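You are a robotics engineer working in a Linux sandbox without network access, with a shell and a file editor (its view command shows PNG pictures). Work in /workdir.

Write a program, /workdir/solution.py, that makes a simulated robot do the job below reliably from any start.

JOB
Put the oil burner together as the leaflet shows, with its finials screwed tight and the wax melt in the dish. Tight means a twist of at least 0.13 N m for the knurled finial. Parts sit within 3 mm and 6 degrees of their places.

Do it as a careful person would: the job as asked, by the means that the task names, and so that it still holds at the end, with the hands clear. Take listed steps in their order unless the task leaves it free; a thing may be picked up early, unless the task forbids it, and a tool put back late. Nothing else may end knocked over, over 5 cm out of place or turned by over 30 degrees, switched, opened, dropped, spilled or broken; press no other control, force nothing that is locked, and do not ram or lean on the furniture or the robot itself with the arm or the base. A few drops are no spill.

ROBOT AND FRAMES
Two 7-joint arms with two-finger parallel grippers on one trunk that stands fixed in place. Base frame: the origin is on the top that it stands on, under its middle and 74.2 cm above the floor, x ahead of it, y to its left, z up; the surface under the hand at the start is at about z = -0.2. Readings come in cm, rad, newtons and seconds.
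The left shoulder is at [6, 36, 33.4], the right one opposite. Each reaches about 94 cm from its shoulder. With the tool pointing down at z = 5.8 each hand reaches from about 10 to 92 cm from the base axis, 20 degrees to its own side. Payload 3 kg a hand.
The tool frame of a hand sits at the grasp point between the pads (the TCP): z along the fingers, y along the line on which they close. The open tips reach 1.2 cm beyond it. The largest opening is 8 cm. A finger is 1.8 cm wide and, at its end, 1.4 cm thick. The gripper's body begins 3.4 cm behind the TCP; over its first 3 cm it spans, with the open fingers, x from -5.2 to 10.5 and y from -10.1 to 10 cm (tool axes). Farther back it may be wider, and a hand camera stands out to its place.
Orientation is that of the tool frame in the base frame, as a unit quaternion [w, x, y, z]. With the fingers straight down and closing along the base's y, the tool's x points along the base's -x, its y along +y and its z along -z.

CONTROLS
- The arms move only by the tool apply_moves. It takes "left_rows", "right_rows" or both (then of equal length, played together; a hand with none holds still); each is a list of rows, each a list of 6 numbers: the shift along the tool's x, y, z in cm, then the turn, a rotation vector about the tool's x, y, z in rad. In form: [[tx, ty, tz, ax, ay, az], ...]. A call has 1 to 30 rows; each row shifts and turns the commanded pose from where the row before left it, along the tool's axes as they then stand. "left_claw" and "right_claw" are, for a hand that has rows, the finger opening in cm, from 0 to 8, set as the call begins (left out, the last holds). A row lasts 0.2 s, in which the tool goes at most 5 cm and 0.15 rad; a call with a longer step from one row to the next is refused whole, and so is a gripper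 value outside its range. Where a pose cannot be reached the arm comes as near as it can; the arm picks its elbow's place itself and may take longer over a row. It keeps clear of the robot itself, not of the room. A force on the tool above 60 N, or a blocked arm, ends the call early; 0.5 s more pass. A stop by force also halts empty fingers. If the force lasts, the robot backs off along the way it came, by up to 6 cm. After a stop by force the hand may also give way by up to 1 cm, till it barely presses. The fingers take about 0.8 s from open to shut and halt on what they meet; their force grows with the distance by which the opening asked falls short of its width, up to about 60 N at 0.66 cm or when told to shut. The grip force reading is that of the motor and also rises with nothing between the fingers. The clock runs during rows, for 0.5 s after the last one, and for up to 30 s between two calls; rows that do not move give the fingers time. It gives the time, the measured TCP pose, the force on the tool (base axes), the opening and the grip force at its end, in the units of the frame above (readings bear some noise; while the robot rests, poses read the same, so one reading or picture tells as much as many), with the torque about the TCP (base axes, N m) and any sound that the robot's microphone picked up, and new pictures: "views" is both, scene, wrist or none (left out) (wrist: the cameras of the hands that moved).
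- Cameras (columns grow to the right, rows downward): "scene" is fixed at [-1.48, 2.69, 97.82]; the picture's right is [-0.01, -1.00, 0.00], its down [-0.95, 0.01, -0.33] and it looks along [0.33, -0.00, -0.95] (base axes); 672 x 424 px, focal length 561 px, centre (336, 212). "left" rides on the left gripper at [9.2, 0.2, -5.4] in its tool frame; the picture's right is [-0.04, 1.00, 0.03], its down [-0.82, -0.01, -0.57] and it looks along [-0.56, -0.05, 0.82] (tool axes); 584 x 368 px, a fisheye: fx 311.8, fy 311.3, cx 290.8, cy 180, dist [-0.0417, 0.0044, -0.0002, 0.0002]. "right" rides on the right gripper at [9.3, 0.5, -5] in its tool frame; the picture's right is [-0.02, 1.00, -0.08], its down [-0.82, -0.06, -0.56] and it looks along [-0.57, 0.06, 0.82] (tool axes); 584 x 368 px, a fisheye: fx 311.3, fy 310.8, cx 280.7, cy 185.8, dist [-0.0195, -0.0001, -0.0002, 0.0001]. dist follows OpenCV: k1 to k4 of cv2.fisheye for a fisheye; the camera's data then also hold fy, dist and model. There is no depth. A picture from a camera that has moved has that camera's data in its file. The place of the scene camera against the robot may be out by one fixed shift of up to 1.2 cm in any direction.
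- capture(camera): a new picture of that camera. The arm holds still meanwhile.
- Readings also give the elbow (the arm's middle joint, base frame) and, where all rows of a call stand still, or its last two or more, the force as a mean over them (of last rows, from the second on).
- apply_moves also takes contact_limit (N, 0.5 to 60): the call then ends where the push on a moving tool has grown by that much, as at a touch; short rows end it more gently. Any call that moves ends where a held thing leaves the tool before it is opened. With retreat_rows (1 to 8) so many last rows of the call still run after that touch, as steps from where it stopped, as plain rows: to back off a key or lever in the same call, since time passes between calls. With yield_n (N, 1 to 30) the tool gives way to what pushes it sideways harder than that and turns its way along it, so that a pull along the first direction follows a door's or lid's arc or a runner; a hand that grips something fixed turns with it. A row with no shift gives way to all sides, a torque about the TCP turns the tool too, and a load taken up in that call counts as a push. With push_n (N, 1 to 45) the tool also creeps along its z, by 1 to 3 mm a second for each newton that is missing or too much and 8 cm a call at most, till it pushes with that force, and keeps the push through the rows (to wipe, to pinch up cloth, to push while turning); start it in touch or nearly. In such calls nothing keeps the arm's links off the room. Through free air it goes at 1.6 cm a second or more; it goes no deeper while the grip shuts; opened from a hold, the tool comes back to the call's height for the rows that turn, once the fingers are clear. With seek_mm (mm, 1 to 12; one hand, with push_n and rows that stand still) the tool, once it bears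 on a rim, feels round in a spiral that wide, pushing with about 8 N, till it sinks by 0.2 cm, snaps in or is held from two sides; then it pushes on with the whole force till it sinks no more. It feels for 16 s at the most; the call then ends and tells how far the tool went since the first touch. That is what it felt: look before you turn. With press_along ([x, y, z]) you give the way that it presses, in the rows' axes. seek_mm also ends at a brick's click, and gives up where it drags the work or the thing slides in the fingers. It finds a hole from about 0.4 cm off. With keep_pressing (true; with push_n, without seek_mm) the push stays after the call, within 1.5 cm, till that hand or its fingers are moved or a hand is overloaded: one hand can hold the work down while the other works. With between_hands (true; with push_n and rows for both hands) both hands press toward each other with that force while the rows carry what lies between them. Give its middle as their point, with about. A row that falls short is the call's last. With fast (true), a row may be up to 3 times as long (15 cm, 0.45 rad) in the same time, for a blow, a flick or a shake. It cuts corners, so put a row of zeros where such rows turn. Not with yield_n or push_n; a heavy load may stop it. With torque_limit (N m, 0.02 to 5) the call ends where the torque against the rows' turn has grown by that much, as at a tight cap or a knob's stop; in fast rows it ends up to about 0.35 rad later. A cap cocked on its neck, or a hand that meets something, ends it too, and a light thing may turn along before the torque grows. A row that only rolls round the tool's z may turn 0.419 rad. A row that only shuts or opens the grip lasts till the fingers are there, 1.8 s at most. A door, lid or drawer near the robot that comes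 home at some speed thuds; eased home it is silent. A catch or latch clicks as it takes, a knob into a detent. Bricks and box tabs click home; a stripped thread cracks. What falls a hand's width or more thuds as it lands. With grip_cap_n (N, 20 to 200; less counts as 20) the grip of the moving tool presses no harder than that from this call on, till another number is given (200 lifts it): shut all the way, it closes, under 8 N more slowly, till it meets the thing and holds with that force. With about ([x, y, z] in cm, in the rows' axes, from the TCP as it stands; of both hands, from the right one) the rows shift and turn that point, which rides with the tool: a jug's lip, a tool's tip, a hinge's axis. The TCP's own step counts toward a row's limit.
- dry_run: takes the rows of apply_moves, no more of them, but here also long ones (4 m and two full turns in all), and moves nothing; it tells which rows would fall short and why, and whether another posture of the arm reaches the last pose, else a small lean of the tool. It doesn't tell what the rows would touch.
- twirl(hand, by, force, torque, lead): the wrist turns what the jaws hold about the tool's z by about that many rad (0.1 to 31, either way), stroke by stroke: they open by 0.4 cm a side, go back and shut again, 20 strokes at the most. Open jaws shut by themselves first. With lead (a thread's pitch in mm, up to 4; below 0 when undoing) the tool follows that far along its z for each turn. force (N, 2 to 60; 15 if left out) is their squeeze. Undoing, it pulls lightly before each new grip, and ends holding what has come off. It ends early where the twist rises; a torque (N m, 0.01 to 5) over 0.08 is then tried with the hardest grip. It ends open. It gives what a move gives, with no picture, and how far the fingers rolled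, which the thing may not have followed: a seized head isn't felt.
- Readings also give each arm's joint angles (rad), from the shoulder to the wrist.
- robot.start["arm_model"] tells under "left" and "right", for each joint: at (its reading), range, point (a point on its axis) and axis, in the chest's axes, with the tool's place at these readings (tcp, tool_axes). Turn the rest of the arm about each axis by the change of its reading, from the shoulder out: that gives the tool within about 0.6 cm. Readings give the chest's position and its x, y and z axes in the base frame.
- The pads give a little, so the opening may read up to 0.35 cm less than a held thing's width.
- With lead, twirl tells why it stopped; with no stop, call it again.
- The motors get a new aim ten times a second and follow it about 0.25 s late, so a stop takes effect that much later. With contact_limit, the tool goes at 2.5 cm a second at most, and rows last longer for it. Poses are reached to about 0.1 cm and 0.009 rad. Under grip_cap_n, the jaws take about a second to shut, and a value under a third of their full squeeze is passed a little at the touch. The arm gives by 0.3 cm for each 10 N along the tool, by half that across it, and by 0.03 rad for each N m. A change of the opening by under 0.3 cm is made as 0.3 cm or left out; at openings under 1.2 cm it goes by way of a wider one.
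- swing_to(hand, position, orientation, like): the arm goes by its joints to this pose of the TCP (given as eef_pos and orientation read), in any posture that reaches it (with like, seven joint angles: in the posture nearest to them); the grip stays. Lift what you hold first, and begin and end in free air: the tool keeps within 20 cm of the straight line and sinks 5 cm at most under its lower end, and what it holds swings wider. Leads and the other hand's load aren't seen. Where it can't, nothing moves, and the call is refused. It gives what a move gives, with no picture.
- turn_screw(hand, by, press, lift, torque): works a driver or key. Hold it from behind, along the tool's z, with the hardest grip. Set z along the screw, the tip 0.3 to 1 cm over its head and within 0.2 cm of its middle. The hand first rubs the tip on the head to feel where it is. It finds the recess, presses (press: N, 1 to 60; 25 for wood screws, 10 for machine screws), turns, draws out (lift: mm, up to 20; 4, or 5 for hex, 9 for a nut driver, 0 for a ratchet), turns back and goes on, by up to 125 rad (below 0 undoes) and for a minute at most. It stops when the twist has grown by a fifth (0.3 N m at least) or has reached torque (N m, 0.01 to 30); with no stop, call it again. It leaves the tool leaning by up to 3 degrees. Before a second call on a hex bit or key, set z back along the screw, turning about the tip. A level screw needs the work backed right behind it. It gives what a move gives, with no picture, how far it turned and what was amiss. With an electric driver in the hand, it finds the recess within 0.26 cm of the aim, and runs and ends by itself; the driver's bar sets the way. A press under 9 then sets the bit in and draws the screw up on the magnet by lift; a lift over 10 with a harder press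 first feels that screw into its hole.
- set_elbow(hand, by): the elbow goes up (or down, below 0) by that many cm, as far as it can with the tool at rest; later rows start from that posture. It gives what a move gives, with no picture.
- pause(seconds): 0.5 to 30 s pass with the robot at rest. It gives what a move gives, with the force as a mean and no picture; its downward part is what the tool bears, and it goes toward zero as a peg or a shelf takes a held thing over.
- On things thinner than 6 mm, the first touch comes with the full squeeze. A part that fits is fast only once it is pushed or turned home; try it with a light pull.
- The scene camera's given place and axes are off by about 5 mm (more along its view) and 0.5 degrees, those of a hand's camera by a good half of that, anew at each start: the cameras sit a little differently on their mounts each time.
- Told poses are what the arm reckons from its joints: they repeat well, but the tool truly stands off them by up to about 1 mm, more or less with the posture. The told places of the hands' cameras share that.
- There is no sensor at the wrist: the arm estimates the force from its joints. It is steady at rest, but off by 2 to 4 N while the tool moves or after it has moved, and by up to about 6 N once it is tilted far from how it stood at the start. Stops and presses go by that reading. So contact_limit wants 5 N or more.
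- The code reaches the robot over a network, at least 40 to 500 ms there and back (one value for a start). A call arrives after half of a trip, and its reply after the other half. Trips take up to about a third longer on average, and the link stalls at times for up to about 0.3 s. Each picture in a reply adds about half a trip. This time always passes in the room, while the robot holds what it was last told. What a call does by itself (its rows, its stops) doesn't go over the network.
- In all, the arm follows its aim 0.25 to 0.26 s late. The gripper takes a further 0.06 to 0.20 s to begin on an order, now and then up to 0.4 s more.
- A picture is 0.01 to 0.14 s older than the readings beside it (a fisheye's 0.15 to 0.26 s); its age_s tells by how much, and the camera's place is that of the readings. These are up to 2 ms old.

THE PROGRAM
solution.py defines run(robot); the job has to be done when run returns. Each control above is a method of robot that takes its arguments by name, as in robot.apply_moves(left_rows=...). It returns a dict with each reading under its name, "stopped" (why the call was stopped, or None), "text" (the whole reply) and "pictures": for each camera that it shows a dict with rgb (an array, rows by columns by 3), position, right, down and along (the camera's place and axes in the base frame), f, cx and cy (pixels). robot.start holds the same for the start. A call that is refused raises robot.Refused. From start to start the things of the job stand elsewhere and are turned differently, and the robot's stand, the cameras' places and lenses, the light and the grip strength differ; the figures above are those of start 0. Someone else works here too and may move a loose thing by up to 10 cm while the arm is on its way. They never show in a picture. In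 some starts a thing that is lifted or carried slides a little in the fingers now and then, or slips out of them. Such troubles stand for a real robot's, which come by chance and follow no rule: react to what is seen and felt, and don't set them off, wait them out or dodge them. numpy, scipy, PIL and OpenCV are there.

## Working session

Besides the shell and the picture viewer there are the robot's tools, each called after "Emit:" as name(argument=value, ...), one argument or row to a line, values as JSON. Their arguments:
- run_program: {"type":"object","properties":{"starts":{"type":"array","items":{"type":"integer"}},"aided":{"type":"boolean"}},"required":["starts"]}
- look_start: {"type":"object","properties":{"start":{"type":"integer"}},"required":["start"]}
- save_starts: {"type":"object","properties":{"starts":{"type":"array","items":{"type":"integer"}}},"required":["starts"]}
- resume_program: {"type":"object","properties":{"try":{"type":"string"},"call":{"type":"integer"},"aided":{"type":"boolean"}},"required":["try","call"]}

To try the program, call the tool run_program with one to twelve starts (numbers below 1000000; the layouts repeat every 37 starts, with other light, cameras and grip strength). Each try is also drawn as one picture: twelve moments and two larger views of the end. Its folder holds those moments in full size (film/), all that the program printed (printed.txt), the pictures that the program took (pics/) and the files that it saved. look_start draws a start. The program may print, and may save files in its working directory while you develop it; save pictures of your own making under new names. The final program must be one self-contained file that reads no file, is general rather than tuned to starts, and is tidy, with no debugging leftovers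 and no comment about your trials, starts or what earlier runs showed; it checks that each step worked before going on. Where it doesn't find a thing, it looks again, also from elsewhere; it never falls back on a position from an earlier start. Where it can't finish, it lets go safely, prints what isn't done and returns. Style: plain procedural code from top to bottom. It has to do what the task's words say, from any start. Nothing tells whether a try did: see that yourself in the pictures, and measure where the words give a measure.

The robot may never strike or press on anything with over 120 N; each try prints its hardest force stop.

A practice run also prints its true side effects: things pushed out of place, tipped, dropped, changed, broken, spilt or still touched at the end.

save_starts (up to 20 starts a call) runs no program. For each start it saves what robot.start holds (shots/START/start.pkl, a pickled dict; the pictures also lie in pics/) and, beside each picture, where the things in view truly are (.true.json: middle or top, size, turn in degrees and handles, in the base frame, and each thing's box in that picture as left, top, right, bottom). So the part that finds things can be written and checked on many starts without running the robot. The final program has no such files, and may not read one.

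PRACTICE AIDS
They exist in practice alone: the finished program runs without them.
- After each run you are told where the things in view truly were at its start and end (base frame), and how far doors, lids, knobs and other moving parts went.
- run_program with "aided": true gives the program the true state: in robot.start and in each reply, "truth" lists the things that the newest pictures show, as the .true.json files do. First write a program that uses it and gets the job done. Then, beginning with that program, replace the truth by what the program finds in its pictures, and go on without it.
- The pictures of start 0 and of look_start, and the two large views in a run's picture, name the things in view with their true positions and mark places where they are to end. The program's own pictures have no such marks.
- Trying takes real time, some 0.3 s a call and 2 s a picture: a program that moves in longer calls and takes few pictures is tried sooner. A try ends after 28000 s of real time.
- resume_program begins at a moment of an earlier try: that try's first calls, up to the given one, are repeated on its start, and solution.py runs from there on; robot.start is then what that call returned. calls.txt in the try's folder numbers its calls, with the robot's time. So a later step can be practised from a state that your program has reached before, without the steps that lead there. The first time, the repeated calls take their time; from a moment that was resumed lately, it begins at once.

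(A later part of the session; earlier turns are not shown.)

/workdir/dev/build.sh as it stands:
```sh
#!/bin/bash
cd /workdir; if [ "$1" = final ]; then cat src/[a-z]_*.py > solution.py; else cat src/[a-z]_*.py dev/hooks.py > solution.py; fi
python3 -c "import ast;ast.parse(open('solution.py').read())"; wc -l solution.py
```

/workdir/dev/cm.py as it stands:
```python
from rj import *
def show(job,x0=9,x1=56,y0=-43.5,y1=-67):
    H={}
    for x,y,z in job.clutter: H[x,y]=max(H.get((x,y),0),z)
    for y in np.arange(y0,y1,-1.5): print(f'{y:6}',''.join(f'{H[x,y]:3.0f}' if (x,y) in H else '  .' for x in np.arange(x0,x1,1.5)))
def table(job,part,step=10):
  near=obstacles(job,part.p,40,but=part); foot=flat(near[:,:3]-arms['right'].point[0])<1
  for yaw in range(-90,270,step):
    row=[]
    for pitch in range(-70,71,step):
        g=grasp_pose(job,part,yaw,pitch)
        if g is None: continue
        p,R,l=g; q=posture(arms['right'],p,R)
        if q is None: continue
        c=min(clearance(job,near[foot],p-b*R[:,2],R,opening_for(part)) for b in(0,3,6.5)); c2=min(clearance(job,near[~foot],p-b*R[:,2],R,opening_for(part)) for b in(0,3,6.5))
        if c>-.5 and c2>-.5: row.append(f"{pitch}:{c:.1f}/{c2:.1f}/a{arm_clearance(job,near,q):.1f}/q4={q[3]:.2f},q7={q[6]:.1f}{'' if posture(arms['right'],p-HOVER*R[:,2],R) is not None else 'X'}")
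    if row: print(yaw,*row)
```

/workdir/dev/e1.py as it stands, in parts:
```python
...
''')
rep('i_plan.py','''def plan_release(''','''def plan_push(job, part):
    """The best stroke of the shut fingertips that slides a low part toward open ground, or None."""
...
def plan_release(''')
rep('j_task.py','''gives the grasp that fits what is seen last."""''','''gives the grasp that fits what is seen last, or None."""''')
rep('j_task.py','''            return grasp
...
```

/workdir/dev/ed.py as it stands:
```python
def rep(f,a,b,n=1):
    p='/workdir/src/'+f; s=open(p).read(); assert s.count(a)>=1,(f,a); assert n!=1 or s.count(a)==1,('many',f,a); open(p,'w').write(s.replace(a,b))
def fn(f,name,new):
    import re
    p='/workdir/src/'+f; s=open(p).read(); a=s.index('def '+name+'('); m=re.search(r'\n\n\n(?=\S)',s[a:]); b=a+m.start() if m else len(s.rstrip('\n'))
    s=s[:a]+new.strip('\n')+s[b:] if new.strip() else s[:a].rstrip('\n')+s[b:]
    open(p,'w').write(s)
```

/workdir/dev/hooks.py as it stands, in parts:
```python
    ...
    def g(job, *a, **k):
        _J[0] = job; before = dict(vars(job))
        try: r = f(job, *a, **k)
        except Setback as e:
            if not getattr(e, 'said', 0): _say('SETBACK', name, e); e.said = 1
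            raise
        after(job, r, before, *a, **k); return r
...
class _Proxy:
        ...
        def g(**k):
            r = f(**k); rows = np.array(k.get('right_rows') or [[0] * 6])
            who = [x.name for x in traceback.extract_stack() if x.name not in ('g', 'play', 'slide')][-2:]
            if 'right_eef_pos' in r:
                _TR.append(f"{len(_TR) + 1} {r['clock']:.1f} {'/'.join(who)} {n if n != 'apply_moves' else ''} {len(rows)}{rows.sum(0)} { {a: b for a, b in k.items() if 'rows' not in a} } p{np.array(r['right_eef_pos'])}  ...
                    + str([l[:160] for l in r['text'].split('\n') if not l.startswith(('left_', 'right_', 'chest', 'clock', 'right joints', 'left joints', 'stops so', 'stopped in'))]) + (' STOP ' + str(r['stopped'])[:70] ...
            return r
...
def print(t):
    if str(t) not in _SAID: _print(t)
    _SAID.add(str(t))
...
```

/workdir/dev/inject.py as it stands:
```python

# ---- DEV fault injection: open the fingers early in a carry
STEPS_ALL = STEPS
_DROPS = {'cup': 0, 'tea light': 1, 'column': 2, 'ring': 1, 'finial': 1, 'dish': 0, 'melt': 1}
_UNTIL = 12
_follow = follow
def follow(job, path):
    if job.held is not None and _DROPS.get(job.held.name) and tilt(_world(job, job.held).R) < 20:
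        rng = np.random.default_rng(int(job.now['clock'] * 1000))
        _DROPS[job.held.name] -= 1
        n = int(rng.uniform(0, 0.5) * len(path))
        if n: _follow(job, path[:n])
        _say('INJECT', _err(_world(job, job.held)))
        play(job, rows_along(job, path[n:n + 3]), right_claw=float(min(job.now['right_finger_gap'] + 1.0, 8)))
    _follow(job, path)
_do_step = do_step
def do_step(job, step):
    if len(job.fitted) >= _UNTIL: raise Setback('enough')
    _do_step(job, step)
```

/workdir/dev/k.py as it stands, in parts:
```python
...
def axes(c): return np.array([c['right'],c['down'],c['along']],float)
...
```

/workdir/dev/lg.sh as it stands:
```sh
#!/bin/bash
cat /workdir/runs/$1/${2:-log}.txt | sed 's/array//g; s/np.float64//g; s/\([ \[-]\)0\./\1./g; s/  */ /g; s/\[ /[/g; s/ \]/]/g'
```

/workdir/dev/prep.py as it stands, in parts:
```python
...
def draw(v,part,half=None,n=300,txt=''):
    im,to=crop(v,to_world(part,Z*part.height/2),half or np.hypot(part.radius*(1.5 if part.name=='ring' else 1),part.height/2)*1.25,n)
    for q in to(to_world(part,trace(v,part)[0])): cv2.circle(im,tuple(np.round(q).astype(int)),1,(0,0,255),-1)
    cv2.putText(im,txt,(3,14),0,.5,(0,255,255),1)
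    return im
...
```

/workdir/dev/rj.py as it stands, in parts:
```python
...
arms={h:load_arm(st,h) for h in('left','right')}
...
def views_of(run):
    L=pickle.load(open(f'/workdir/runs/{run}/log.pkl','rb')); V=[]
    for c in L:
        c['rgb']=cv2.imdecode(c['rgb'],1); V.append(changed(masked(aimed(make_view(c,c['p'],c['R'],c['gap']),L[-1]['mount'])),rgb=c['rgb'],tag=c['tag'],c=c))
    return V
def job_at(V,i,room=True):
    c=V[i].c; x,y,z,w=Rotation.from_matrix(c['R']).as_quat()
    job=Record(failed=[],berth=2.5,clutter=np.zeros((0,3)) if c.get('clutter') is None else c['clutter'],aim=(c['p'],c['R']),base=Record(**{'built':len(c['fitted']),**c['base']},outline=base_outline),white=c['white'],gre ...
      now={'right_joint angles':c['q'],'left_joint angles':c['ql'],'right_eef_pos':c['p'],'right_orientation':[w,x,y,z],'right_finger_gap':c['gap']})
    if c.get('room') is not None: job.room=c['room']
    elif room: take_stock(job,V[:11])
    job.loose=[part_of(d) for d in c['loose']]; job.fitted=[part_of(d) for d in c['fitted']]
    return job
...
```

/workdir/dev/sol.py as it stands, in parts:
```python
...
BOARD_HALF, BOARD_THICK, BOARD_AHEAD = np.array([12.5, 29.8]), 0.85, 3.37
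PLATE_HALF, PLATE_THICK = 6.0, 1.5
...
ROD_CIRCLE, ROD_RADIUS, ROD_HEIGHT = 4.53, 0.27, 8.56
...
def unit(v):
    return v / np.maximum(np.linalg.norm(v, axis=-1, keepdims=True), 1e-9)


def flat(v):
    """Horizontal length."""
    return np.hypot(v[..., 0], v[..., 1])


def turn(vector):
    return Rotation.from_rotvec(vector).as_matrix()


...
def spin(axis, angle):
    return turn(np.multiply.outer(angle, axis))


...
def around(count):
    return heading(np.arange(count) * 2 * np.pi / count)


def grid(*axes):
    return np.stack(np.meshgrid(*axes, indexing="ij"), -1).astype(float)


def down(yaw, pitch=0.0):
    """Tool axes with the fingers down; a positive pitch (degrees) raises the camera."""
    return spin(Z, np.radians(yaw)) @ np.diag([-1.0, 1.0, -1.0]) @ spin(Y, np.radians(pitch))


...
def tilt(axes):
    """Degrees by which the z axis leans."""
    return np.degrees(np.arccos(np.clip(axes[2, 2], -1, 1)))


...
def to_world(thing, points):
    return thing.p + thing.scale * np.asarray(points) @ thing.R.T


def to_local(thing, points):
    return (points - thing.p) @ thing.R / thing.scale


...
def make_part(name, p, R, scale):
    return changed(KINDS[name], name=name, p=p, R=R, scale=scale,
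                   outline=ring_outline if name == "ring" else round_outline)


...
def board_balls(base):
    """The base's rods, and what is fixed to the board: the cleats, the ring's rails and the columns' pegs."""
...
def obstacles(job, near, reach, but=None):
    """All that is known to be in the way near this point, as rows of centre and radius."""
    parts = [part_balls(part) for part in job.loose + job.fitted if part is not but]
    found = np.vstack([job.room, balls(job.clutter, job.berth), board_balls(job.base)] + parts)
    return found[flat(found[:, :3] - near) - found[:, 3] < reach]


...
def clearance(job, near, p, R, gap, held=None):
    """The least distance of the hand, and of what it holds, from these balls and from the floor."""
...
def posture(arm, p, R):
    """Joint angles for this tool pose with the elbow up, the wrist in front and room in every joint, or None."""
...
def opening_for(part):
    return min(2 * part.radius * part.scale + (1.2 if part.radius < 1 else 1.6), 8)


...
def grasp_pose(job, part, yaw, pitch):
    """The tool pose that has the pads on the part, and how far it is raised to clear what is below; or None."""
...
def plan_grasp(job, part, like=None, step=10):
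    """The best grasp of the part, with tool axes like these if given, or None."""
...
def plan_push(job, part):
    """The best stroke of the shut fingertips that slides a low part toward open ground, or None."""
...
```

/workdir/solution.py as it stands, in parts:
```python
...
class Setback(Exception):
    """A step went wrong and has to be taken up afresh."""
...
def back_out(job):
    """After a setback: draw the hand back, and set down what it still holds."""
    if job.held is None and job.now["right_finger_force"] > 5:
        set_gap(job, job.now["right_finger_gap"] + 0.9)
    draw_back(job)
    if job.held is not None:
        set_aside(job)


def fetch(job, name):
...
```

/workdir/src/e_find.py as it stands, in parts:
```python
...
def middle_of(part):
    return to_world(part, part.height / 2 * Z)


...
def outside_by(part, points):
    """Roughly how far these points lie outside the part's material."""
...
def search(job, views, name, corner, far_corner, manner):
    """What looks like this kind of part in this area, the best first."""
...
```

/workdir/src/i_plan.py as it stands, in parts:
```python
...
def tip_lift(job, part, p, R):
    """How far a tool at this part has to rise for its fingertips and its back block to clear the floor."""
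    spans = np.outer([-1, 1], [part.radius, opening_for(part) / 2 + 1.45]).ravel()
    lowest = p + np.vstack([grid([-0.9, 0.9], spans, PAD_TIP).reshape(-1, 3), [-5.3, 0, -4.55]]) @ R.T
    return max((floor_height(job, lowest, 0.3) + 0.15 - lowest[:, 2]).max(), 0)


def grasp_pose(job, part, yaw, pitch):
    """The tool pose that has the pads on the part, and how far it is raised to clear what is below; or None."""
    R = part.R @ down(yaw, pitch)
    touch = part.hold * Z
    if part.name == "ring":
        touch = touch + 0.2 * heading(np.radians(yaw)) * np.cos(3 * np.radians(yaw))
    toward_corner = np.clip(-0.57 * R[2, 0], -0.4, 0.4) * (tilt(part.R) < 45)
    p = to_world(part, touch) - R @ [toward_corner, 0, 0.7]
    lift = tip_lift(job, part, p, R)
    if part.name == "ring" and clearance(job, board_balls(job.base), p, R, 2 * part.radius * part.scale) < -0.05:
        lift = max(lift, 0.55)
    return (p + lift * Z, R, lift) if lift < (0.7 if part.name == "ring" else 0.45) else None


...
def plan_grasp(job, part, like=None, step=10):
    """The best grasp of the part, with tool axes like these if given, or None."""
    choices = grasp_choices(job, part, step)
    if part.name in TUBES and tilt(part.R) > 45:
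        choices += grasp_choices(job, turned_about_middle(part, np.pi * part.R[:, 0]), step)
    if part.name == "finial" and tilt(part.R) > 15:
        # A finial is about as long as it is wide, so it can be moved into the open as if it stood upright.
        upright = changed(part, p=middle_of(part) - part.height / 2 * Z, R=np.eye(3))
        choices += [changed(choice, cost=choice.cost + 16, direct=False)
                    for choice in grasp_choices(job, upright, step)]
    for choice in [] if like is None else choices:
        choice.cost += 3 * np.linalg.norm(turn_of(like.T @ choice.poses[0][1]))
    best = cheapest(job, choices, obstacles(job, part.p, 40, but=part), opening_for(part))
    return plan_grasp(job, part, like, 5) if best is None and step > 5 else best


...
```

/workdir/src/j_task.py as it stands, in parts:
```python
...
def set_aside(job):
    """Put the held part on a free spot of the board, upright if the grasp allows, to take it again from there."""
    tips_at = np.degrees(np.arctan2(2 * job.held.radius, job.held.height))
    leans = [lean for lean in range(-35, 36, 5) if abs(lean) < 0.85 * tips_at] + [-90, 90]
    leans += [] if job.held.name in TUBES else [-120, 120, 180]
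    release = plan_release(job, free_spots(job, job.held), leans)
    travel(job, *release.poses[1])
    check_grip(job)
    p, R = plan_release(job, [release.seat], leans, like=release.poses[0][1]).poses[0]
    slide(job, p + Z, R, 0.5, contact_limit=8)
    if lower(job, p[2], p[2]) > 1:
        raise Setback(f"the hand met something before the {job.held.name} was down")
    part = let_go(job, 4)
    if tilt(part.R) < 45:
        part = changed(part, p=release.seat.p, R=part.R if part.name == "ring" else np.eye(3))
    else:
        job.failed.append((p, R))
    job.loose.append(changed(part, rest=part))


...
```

```bash
cd /workdir && sed -n '/^def part_balls/,$p' src/f_room.py; sed -n '/^def board_balls/,/^def /p' src/f_room.py; grep -h "GRASP ring" runs/02[6-9]*/log.txt runs/03*/log.txt | sed 's/.*\] t\([0-9]*\) c[^ ]* e\([^ ]*\) err\[\(.*\)\] T\([0-9]*\).*cost/\1 \2 \3 \4/' | awk '{printf "%s/%s/%s/%s ", $1,$2,$5,int($7)}'
```

```text
def part_balls(part):
    spokes = around(int(6 + 6 * part.radius))
    heights = np.linspace(part.low, part.high, int(2.5 + part.high - part.low))
    points = [part.radius * spokes + height * Z for height in heights] + [[part.height * Z]]
    if part.name == "ring":
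        points += [ROD_CIRCLE * lug + LUG_RADIUS * around(8) + part.high * Z for lug in around(3)]
    return balls(to_world(part, np.vstack(points)), 0.0)


def obstacles(job, near, reach, but=None):
    """All that is known to be in the way near this point, as rows of centre and radius."""
    parts = [part_balls(part) for part in job.loose + job.fitted if part is not but]
    found = np.vstack([job.room, balls(job.clutter, job.berth), board_balls(job.base)] + parts)
    return found[flat(found[:, :3] - near) - found[:, 3] < reach]


def hand_boxes(gap):
    """Lowest and highest corners, in the tool frame, of boxes round the hand; the two pads come first."""
    boxes = []
    for x, inner, outer, back, front in ((0.9, 0, 1.45, -0.55, PAD_TIP), (1, 0.9, 2.1, -1.5, -0.3),
                                         (1.05, 1.05, 2.65, -3.4, -1.5)):
        boxes += [[(-x, gap / 2 + inner, back), (x, gap / 2 + outer, front)],
                  [(-x, -gap / 2 - outer, back), (x, -gap / 2 - inner, front)]]
    return np.array(boxes + HAND_BODY)


def clearance(job, near, p, R, gap, held=None):
    """The least distance of the hand, and of what it holds, from these balls and from the floor."""
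    boxes = hand_boxes(gap)
    if held is not None:
        load = part_balls(changed(held, low=0.0))[:, :3]
        boxes = np.concatenate([boxes, [[load.min(0), load.max(0)]]])
    middles, halves = boxes.mean(1), (boxes[:, 1] - boxes[:, 0]) / 2
    near = near[np.linalg.norm(near[:, :3] - p + 7 * R[:, 2], axis=1) - near[:, 3] < 17]
    beyond = np.abs(((near[:, :3] - p) @ R)[:, None] - middles) - halves
    distance = np.linalg.norm(np.maximum(beyond, 0), axis=2) + np.minimum(beyond.max(2), 0) - near[:, 3:]
    corners = p + (middles[:, None] + halves[:, None] * BOX_POINTS) @ R.T
    above = (corners[..., 2] - floor_height(job, corners, 0.3)).min(1)
    fingers = above[:6].min() if above[:6].min() < 0 else np.inf
    return min(distance.min(initial=np.inf), above[6:].min(), fingers)


def arm_clearance(job, near, joints):
    """The least distance of the right wrist and forearm from these balls."""
    p, R, points, _ = forward(job.arms["right"], joints)
    centres = np.vstack([p - WRIST_BEHIND * R[..., 2], *np.linspace(points[:, 5], points[:, 3], 6)[:3]])
    near = near[(near[:, 2] > 8) & (flat(near[:, :3] - points[0, 0]) > 1)]
    distance = np.linalg.norm(centres[:, None] - near[:, :3], axis=2) - near[:, 3]
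    return min(distance.min(initial=np.inf), centres[:, 2].min() - 1) - 6.5
def board_balls(base):
    """The base's rods, and what is fixed to the board: the cleats, the ring's rails and the columns' pegs."""
    rods = ROD_CIRCLE * around(3)[:, None] + np.linspace(0, ROD_HEIGHT - 0.1, 18)[:, None] * Z
    across, along = [-6.55, 6.55], np.outer([-1, 1], np.linspace(4.1, 6.55, 5)).ravel()
    rails = np.linspace(4.7, 9.8, 12), RAILS_ASIDE + np.array([-0.5, 0.5]) * RAILS_APART
    rows = [(across, along), (along, across), rails, (-3.8, [13.0, 18.6, 24.2])]
    holders = np.vstack([grid(x, y, RAIL_HEIGHT - 0.5 - PLATE_THICK).reshape(-1, 3) for x, y in rows])
    return np.vstack([balls(to_world(base, rods), ROD_RADIUS), balls(to_world(base, holders), 0.4)])


def part_balls(part):
0/0.72/0.02/10 0/0.71/-0./2 0/0.74/-0.03/12 0/0.73/-0.03/3 0/0.75/0.03/11 0/0.74/0.01/2 0/0.71/-0./3 0/0.71/-0.07/10 0/0.76/-0.04/2 0/0.74/-0.03/4 0/0.81/0.07/2 0/0.72/0.11/2 0/0.79/0.02/4 0/0.72/0.02/2 0/0.72/-0.05/12 0/0.68/-0.05/3 0/0.70/0.01/3 0/0.74/-0.08/2 0/0.75/0.01/11 0/0.75/0.08/3 0/0.71/-0.05/10 0/0.73/-0.02/2 0/0.77/0.11/2 0/0.76/0.01/10 0/0.76/0.01/2 0/0.80/0./0 0/0.70/-0.05/3 0/0.81/0.04/10 0/0.79/0.03/2 0/0.74/0.09/11 0/0.77/0.03/2 0/0.75/0.02/11 0/0.77/-0.02/3 0/0.77/-0.1/13 0/0.77/-0.1/2 0/0.74/0.02/10 0/0.75/0.07/2 0/0.79/-0./2 0/0.77/-0.01/10 0/0.76/0.01/2 0/0.73/-0.04/10 0/0.75/-0.05/2 0/0.72/0.11/0 0/0.79/-0.04/11 0/0.75/-0.02/2 0/0.71/-0.07/11 0/0.73/-0.06/3 0/0.72/0.03/3 0/0.78/-0./3 0/0.64/0.21/8 11/0.79/0.16/5 0/0.77/0.11/7 0/0.74/0.02/4 0/0.77/0.03/4 0/0.69/-0.01/1 0/0.76/-0./2 0/0.53/0.04/11 0/0.74/-0.01/3 0/0.73/-0.01/3 0/0.71/-0.12/3 0/0.71/-0.05/3 0/0.80/0.06/0 0/0.72/0./2 0/0.75/0.07/4 0/0.77/0.04/12 0/0.74/0.05/2 0/0.71/-0.02/2 0/0.74/0.12/4 0/0.77/0.1/11 0/0.77/0.09/2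 0/0.67/-0.03/10 0/0.74/-0.09/2 0/0.76/-0.04/10 0/0.76/-0.05/1 0/0.76/-0.01/10 0/0.76/0.02/2 0/0.73/0./10 0/0.71/-0.01/2 0/0.70/-0.01/3 0/0.73/-0.04/4 0/0.72/-0.09/12 0/0.74/-0.11/3 0/0.74/-0.02/2 0/0.74/0.01/11 0/0.75/-0./2 0/0.74/0.01/4 0/0.74/-0.11/2 0/0.69/0.03/3 0/0.78/0.07/11 0/0.76/0.06/3 0/0.73/0.08/11 0/0.76/0.09/2 0/0.84/0.05/8 0/0.73/0.04/10 0/0.74/-0.01/2 0/0.81/0.11/8 0/0.75/0.01/10 0/0.75/0.01/2 0/0.84/-0.01/10 0/0.73/-0.06/3 0/0.85/-0.02/9 0/0.84/-0.01/8 0/0.73/0.07/0 0/0.84/0.03/9 0/0.76/0.05/4 0/0.76/0.1/8 1/0.85/0.06/8 0/0.73/0./11 0/0.73/0.01/3 0/0.75/0.02/3 0/0.83/0.03/3 9/0.79/-0.19/8 0/0.84/-0.01/9 0/0.76/0.05/11 0/0.77/0.07/2 10/0.74/0.05/3 0/0.57/0.16/7 0/0.73/0.05/7 0/0.78/-0.01/2 9/0.83/-0.22/15 0/0.78/-0.01/8 0/0.74/-0.06/3 0/0.67/-0.02/4 0/0.72/0.02/11 0/0.75/-0.01/2 0/0.46/-0.1/8 
```

```bash
cd /workdir && cat > dev/s4.py <<'E'
import re,glob,numpy as np
A=[];B=[]
for f in sorted(glob.glob('/workdir/runs/02[6-9]*/log.txt')+glob.glob('/workdir/runs/03*/log.txt')):
    first=True
    for l in open(f):
        m=re.search(r'stock #\d+ \[(.*?)\] (\S+)',l)
        if m: bz=float(m[1].split()[2]); sc=float(m[2])
        m=re.search(r'GRASP ring\[(.*?)\] t0 .*err\[(.*?)\]',l)
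        if m:
            z=float(m[1].split()[2]); e=float(m[2].split()[2])
            if first: A.append((bz-.3*sc-(z-e),e))
            elif abs(z-(bz-1.3*sc))<.4: B.append((bz-1.3*sc-(z-e),e))
            first=False
        m=re.search(r'held \S+ ring\[(.*?)\] t0 .*err\[(.*?)\]',l)
for A in(A,B):
  A=np.array(A); print(len(A),A.mean(0),A.std(0),A.min(0),A.max(0),np.corrcoef(A.T)[0,1])
E
python3 dev/s4.py; grep -h "square" runs/02[6-9]*/log.txt runs/03*/log.txt | tr -d '[]' | awk '$6>1.05{printf "%s ",$6}'
```

```text
69 [-2.89855072e-05  5.36231884e-03] [0.04350778 0.05438936] [-0.153 -0.12 ] [0.074 0.12 ] 0.8249123073660521
14 [-0.05092857  0.04714286] [0.09723937 0.07994896] [-0.373 -0.1  ] [0.043 0.21 ] 0.5581921215840813
1.33 1.31 1.31 1.29 1.28 1.25 1.35 1.35 1.28 1.25 1.29 1.28 1.34 1.36 1.3 1.29 1.3 1.28 1.36 1.27 1.29 1.31 1.26 1.29 1.23 1.28 1.39 1.29 1.27 1.37 1.31 1.31 1.24 1.26 1.42 1.33 1.29 1.37 1.31 1.29 1.29 1.34 1.3 1.29 1.3 1.34 1.3 1.32 
```

```bash
cd /workdir/dev && python3 - <<'E'
from ed import *
rep('i_plan.py','''    lift = tip_lift(job, part, p, R)
    if part.name == "ring" and clearance(job, board_balls(job.base), p, R, 2 * part.radius * part.scale) < -0.05:
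''','''    lift, width = tip_lift(job, part, p, R), 2 * part.radius * part.scale
    if part.name == "ring" and clearance(job, board_balls(job.base), p + lift * Z, R, width) < -0.05:
''')
rep('j_task.py','''R=part.R if part.name == "ring" else np.eye(3))''','''R=spin(Z, np.arctan2(part.R[1, 0], part.R[0, 0])))''')
E
cd ..; dev/lg.sh 033_start157 | grep -n -B8 -A22 "no room to put" | cut -c1-200; dev/lg.sh 033_start160 | grep -n -B8 -A12 "no grasp of the ring" | cut -c1-200 | head -50
```

```text
83-300 held 5.21 shield[49.36 -33.87 2.41] t0 c0.84 e0.64 err[-.04 .03 .01] T0
84-316 grip #39 [. . .] [. . .] shield[30.74 -3.74 15.53] t0 c0.84 e0.64 err[-.06 -.04 .03] T0
85-316 base True [.02 -.06 .] .75
86-322 grip #40 [-.27 .01 -.27] [. -7.95 -.] shield[30.87 -3.83 8.91] t8 c0.56 e0.47 err[.17 -.03 .31] T0
87-332 stop [30.56 -3.38 7.38] [.2, .0, 1.0] ['contact_limit'] []
88-333 stop [30.56 -3.37 7.38] [.0, .1, 1.0] ['contact_limit'] []
89-333 lower .70
90-334 grip #41 [-.75 . -.21] [. -12.56 -.] shield[30.66 -3.59 5.69] t13 c0.59 e0.39 err[-.04 .01 .49] T7
91:334 SETBACK try_step there is no room to put the shield down
92-348 grip #42 [1.01 -. .09] [-. 14.1 -.] shield[40.72 -24.96 7.25] t14 c0.55 e0.43 err[-.18 -.16 .45] T20
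93-353 stop [41.57 -23.98 5.89] [.2, -1.3, 1.7] ['contact_limit'] []
94-354 stop [41.57 -23.98 5.89] [.2, -1.2, 1.4] ['contact_limit'] []
95-354 lower .68
96-357 ASIDE shield[40.96 -24.64 3.28] t0 c0.55 e0.43 err[-.24 -.14 -.02] T0
97-362 sight #43 shield[41.16 -24.58 3.28] t0 c0.60 e0.66 err[-.04 -.08 -.02] T0
98-366 sight #44 shield[41.2 -24.54 3.28] t0 c0.64 e0.64 err[. -.04 -.02] T0
99-366 GRASP shield[41.16 -24.57 3.28] t0 c0.64 e0.63 err[-.04 -.07 -.02] T0 direct True room 1.50 tilt 10.00 cost .35
100-373 held 5.21 shield[41.16 -24.58 3.27] t0 c0.64 e0.63 err[-.04 .02 -.03] T0
101-381 grip #45 [. . .] [. . .] shield[30.78 -3.75 15.46] t0 c0.64 e0.63 err[-.02 .05 -.04] T0
102-381 base True [.01 .02 .] .74
103-386 grip #46 [. . .] [. . .] shield[30.75 -3.74 8.62] t0 c0.64 e0.63 err[-.05 -.04 -.08] T0
104-394 stop [30.87 -3.76 7.07] [.8, -.6, .8] ['contact_limit'] []
105-394 lower -.02
106-400 base True [-.01 -.01 .] .67
107-400 SEAT #47 (True, ([. , .01, -.02]), 'shield[30.82 -3.77 4.81] t1 c-.05 e0.57 err[-.08 .03 -.09] T0')
108-406 sight #48 column[30.51 13.83 4.26] t0 c0.88 e0.83 err[.01 -.07 -.04] T0
109-414 sight #49 column[30.39 13.91 4.26] t0 c0.55 e0.56 err[-.11 .01 -.04] T0
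110-414 GRASP column[30.37 13.85 4.26] t0 c0.73 e0.65 err[-.13 -.05 -.04] T0 direct True room 1.50 tilt .00 cost .27
111-422 held 1.59 column[30.35 13.86 4.27] t1 c0.73 e0.65 err[-.05 -.04 -.03] T0
112-425 INJECT column[31.82 11.13 11.98] t1 c0.73 e0.65 err[-.08 .03 -.02] T0
113-426 SETBACK play the column slipped out of the fingers
188- dish[42.65 -11.21 1.53] t0 c0.96 e0.67 err[.05 -.01 -.07] T0 
189- melt[24.41 -33.85 .57] t0 c0.96 e0.84 err[.01 .05 -.03] T0 
190- finial[41.68 -31.59 .75] t0 c0.95 e0.75 err[.08 .01 -.05] T0 
191- finial[51.71 -23.24 .75] t0 c0.95 e0.65 err[.01 .06 -.05] T0 
192- finial[40.91 -23.55 1.58] t0 c0.95 e0.64 err[.01 -.05 -.02] T0
193-707 sight #93 ring[35.97 17.25 1.45] t10 c0.82 e0.77 err[-.93 -.15 -.05] T9
194-711 sight #94 ring[35.96 17.31 1.32] t10 c0.58 e0.76 err[-.94 -.09 -.18] T9
195-715 sight #95 ring[35.98 17.31 1.31] t10 c0.67 e0.80 err[-.92 -.09 -.19] T9
196:715 SETBACK push_free there is no grasp of the ring
197-720 sight #96 ring[35.97 17.3 1.31] t10 c0.82 e0.71 err[-.93 -.1 -.19] T9
198-724 sight #97 ring[35.95 17.3 1.26] t9 c0.82 e0.74 err[-.95 -.1 -.24] T9
199-728 sight #98 ring[35.98 17.28 1.31] t9 c0.75 e0.76 err[-.92 -.12 -.19] T9
200:728 SETBACK push_free there is no grasp of the ring
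201-740 sight #99 ring[35.99 17.3 1.32] t9 c0.82 e0.84 err[-.91 -.1 -.18] T9
202-744 sight #100 ring[36.01 17.31 1.35] t8 c0.70 e0.85 err[-.89 -.09 -.15] T9
203-747 sight #101 ring[35.99 17.34 1.36] t9 c0.78 e0.82 err[-.91 -.06 -.14] T9
204:747 SETBACK push_free there is no grasp of the ring
205-752 sight #102 ring[35.99 17.31 1.36] t9 c0.82 e0.67 err[-.91 -.09 -.14] T9
206-756 sight #103 ring[35.96 17.28 1.26] t9 c0.82 e0.72 err[-.94 -.12 -.24] T9
207-760 sight #104 ring[35.97 17.27 1.33] t9 c0.49 e0.75 err[-.93 -.13 -.17] T9
208:760 SETBACK push_free there is no grasp of the ring
209-772 sight #105 ring[35.99 17.31 1.33] t9 c0.82 e0.83 err[-.91 -.09 -.17] T9
210-775 sight #106 ring[36.01 17.3 1.34] t8 c0.70 e0.84 err[-.89 -.1 -.16] T9
211-779 sight #107 ring[36.02 17.36 1.32] t9 c0.82 e0.87 err[-.88 -.04 -.18] T9
212:779 SETBACK push_free there is no grasp of the ring
213-783 sight #108 ring[35.99 17.29 1.35] t9 c0.82 e0.71 err[-.91 -.11 -.15] T9
214-787 sight #109 ring[35.95 17.29 1.27] t9 c0.82 e0.74 err[-.95 -.11 -.23] T9
215-791 sight #110 ring[35.95 17.25 1.31] t9 c0.29 e0.82 err[-.95 -.15 -.19] T9
216:791 SETBACK push_free there is no grasp of the ring
217-803 sight #111 ring[35.97 17.31 1.36] t10 c0.82 e0.79 err[-.93 -.09 -.14] T9
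218-806 sight #112 ring[36.02 17.31 1.34] t8 c0.70 e0.85 err[-.88 -.09 -.16] T9
219-810 sight #113 ring[36.02 17.38 1.36] t9 c0.82 e0.81 err[-.88 -.02 -.14] T9
220:810 SETBACK push_free there is no grasp of the ring
221-814 sight #114 ring[36. 17.28 1.37] t9 c0.82 e0.71 err[-.9 -.12 -.13] T9
222-818 sight #115 ring[35.94 17.28 1.29] t9 c0.82 e0.77 err[-.96 -.12 -.21] T9
223-822 sight #116 ring[35.99 17.27 1.33] t9 c0.82 e0.68 err[-.91 -.13 -.17] T9
224:822 SETBACK push_free there is no grasp of the ring
225-834 sight #117 ring[35.97 17.29 1.34] t9 c0.82 e0.83 err[-.93 -.11 -.16] T9
226-838 sight #118 ring[36.02 17.32 1.32] t8 c0.70 e0.84 err[-.88 -.08 -.18] T9
227-842 sight #119 ring[35.98 17.28 1.37] t9 c0.82 e0.86 err[-.92 -.12 -.13] T9
228:842 SETBACK push_free there is no grasp of the ring
229-847 sight #120 ring[35.98 17.3 1.33] t9 c0.82 e0.71 err[-.92 -.1 -.17] T9
230-850 sight #121 ring[35.89 17.3 1.25] t9 c0.82 e0.73 err[-1.01 -.1 -.25] T9
231-853 sight #122 ring[35.96 17.29 1.32] t9 c0.82 e0.69 err[-.94 -.11 -.18] T9
232:853 SETBACK push_free there is no grasp of the ring
233-865 sight #123 ring[35.98 17.3 1.32] t9 c0.82 e0.88 err[-.92 -.1 -.18] T9
234-869 sight #124 ring[36.02 17.32 1.31] t9 c0.45 e0.72 err[-.88 -.08 -.19] T9
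235-874 sight #125 ring[35.97 17.31 1.31] t9 c0.82 e0.70 err[-.93 -.09 -.19] T9
236-878 sight #126 ring[36.01 17.34 1.31] t9 c0.47 e0.72 err[-.89 -.06 -.19] T9
237:878 SETBACK push_free there is no grasp of the ring
```

```bash
cd /workdir && grep -h -o "the [a-z ]* slipped" runs/02[0-9]*/log.txt runs/030*/log.txt | sort | uniq -c; ls -d runs/02[0-9]* runs/030* | wc -l; dev/lg.sh 033_start160 | awk '$1>=878 && $1<=1100' | grep -v sight | cut -c1-170 | head -20; dev/build.sh; cd dev; cat > s5.py <<'E'
from cm import *
V=views_of('033_start160'); job=job_at(V,96); part=[p for p in job.loose if p.name=='ring'][0]
print(to_local(job.base,part.p))
near=obstacles(job,part.p,40,but=part)
for yaw in range(0,360,60):
    R=part.R@down(yaw,0); g=grasp_pose(job,part,yaw,0)
    print(yaw, g and (round(g[2],2),[round(clearance(job,near,g[0]-b*R[:,2],R,opening_for(part)),2) for b in (0,2,4)],posture(arms['right'],*g[:2]) is not None))
cv2.imwrite('/workdir/dev/o_ring160.png',np.hstack([draw(V[i],part,9,450) for i in (93,94)]))
E
python3 s5.py | cut -c1-200
```

```text
     14 the column slipped
      4 the cup slipped
      6 the dish slipped
     14 the finial slipped
      1 the melt slipped
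      7 the ring slipped
      3 the shield slipped
      1 the tea light slipped
93
878 SETBACK push_free there is no grasp of the ring
892 SETBACK push_free there is no grasp of the ring
910 SETBACK push_free there is no grasp of the ring
921 SETBACK push_free there is no grasp of the ring
932 SETBACK push_free there is no grasp of the ring
956 GRASP ring[35.95 17.29 1.28] t9 c0.89 e0.83 err[-.95 -.11 -.22] T9 direct False room .18 tilt 9.20 cost 15.96
961 stop [36.06 17.41 2.71] [-2.8, -2.0, 4.0] ['contact_limit'] []
964 held 7.05 ring[36.01 17.23 1.27] t9 c0.89 e0.83 err[-.89 -.07 -.23] T9
964 square False [-.35 -. 1.3]
974 grip #141 [-.07 -. -.14] [-.06 -.69 .02] ring[33.16 -11.28 5.1] t4 c0.66 e0.68 err[.56 .82 .] T5
981 stop [33.01 -11.62 1.89] [-3.0, -.7, 1.2] ['contact_limit'] []
981 lower -.15
985 ASIDE ring[33.16 -11.35 .73] t4 c0.66 e0.68 err[.46 .85 -.07] T0
993 GRASP ring[33.17 -11.34 .79] t0 c0.60 e0.78 err[.47 .86 -.01] T0 direct True room 1.50 tilt .00 cost 8.31
1000 held 7.03 ring[33.19 -11.37 .79] t0 c0.60 e0.78 err[.49 .83 -.01] T0
1000 square False [-.15 . 1.34]
1007 grip #144 [.04 -. -.06] [.05 -.81 .08] ring[30. 1.75 12.35] t1 c0.67 e0.65 err[.5 .85 .05] T0
1007 base True [.01 .02 .] .66
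1014 stop [29.94 1.69 10.43] [-1.3, -4.9, .5] ['contact_limit'] []
1014 lower .13
1775 solution.py
[ 5.94 16.   -0.91]
0 (np.float64(0.19), [np.float64(0.1), np.float64(1.43), np.float64(3.36)], True)
60 None
120 None
180 (np.float64(0.19), [np.float64(0.1), np.float64(1.43), np.float64(3.36)], True)
240 None
300 None
```

View /workdir/dev/o_ring160.png

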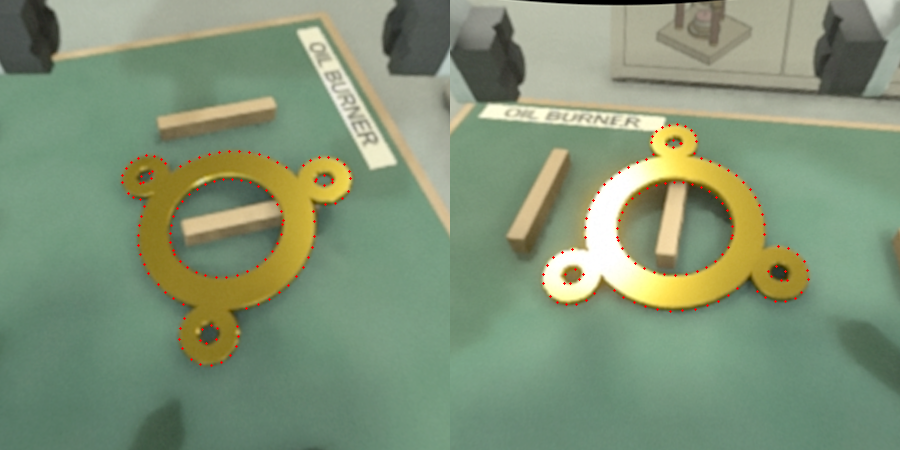

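```bash
cd /workdir/dev; cat > s6.py <<'E'
from cm import *
from scipy.optimize import linprog
rng=np.random.default_rng(0)
def H(l):
    x,y=l[:,0],l[:,1]
    h=np.zeros(len(l)); h[(np.abs(l[:,:2]-[BOARD_AHEAD,0])>BOARD_HALF).any(1)]=-.85
    h[(x>4.4)&(x<10.1)&(np.abs(np.abs(y-19.2)-3)<.3)]=1
    m=np.abs(l[:,:2]); h[(m.max(1)<6.9)&(m.min(1)>3.8)]=.9; h[m.max(1)<6]=1.5
    for py in (13,18.6,24.2): h[np.hypot(x+3.8,y-py)<.3]=1
    return h
def landing(job):
    while 1:
        c=np.r_[rng.uniform(-6,13),rng.uniform(9,26),0]; R=spin(Z,rng.uniform(0,6.3))
        ring=make_part('ring',np.zeros(3),R,1.); g=grid(np.arange(-6,6,.15),np.arange(-6,6,.15),0.2).reshape(-1,3); g=g[outside_by(ring,g)<0]
        if (flat((g+c)[:,None]-ROD_CIRCLE*around(3)).min()<.8): continue
        r=linprog([0,0,1],A_ub=-np.c_[g[:,:2],np.ones(len(g))],b_ub=-H(g+c),bounds=(None,None))
        a,b,z=r.x; n=unit(np.array([-a,-b,1]))
        return make_part('ring',to_world(job.base,c+(z-PLATE_THICK)*Z),job.base.R@turn(np.cross(Z,n))@R,job.base.scale)
if __name__=='__main__':
  bad=0;N=0;nop=0
  for run in ('033_start160','030_start135','030_start144'):
    V=views_of(run); i=[k for k,v in enumerate(V) if len(v.c['fitted'])==6][0]
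    for k in range(50):
        job=job_at(V,i); job.held=None; job.loose=[p for p in job.loose if p.name!='ring']; part=landing(job); job.loose.append(part); job.berth=.9
        g=plan_grasp(job,part); N+=1
        if g is None:
            bad+=1; pu=plan_push(job,part); nop+=pu is None; print(to_local(job.base,part.p).round(1),round(tilt(part.R)),'push' if pu else 'X',end='; ')
  print('\n',N,bad,nop)
E
timeout 550 python3 s6.py | cut -c1-1500
```

```text
[ 0.4 11.6 -1. ] 7 X; [ 1.9 21.5 -0.9] 9 push; [ 4.2 16.5 -0.9] 10 X; [-0.5 19.  -1. ] 9 push; [ 9.6 16.1 -0.9] 9 X; [ 3.9 10.5 -0.9] 10 push; [-2.4 20.4 -0.8] 10 push; [11.4 17.1 -0.9] 9 push; [ 7.8 10.4 -0.9] 10 push; [12.8 13.5 -1.5] 0 push; [ 3.9 16.9 -0.9] 9 push; 
 150 11 3
```

```bash
cd /workdir/dev; cat ../src/b_geom.py | sed -n 1,70p
```

```text
# ---------------------------------------------------------------- geometry

def unit(v):
    return v / np.maximum(np.linalg.norm(v, axis=-1, keepdims=True), 1e-9)


def flat(v):
    """Horizontal length."""
    return np.hypot(v[..., 0], v[..., 1])


def turn(vector):
    return Rotation.from_rotvec(vector).as_matrix()


def turn_of(matrix):
    return Rotation.from_matrix(matrix).as_rotvec()


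def spin(axis, angle):
    return turn(np.multiply.outer(angle, axis))


def heading(angle):
    return np.stack([np.cos(angle), np.sin(angle), np.zeros_like(angle)], -1)


def around(count):
    return heading(np.arange(count) * 2 * np.pi / count)


def grid(*axes):
    return np.stack(np.meshgrid(*axes, indexing="ij"), -1).astype(float)


def down(yaw, pitch=0.0):
    """Tool axes with the fingers down; a positive pitch (degrees) raises the camera."""
    return spin(Z, np.radians(yaw)) @ np.diag([-1.0, 1.0, -1.0]) @ spin(Y, np.radians(pitch))


def yaw_of(R):
    """The yaw of tool axes in degrees, counted so that it does not wrap within the wrist's range."""
    return (np.degrees(np.arctan2(-R[0, 1], R[1, 1])) + 100) % 360 - 100


def tilt(axes):
    """Degrees by which the z axis leans."""
    return np.degrees(np.arccos(np.clip(axes[2, 2], -1, 1)))


def changed(record, **fields):
    return Record(**{**vars(record), **fields})


def to_world(thing, points):
    return thing.p + thing.scale * np.asarray(points) @ thing.R.T


def to_local(thing, points):
    return (points - thing.p) @ thing.R / thing.scale
```

```bash
cd /workdir/dev && python3 - <<'E'
from ed import *
rep('b_geom.py','''def changed(record''','''def levelled(axes):
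    return spin(Z, np.arctan2(axes[1, 0], axes[0, 0]))


def changed(record''')
rep('j_task.py','''R=spin(Z, np.arctan2(part.R[1, 0], part.R[0, 0])))''','''R=levelled(part.R))''')
rep('i_plan.py','''    if part.name == "finial" and tilt(part.R) > 15:
        # A finial is about as long as it is wide, so it can be moved into the open as if it stood upright.
        upright = changed(part, p=middle_of(part) - part.height / 2 * Z, R=np.eye(3))
''','''    if tilt(part.R) > {"finial": 15, "ring": 5}.get(part.name, 180):
        # These two can be moved into the open as if they stood upright.
        sag = part.radius * flat(part.R[:, 2]) * (part.name == "ring")
        upright = changed(part, p=middle_of(part) - (part.height / 2 + sag) * Z, R=levelled(part.R))
''')
E
./build.sh; timeout 550 python3 s6.py | cut -c1-1500
```

```text
1780 solution.py
[ 7.8 10.4 -0.9] 10 push; [12.8 13.5 -1.5] 0 push; 
 150 2 0
```

```bash
cd /workdir && sed -i "s/^_DROPS = .*/_DROPS = {'cup': 1, 'shield': 0, 'ring': 3}/; s/^_UNTIL = .*/_UNTIL = 7/; s/rng.uniform(0, 0.5)/rng.uniform(0, 0.4)/" dev/inject.py && python3 - <<'E'
p='/workdir/dev/inject.py'; s=open(p).read()
s=s.replace("    _follow(job, path)\n_do","        if job.held is not None:\n            job.held = None; raise Setback('dropped')\n    _follow(job, path)\n_do"); open(p,'w').write(s)
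E
dev/build.sh && cat dev/inject.py >> solution.py
```

```text
1780 solution.py
```

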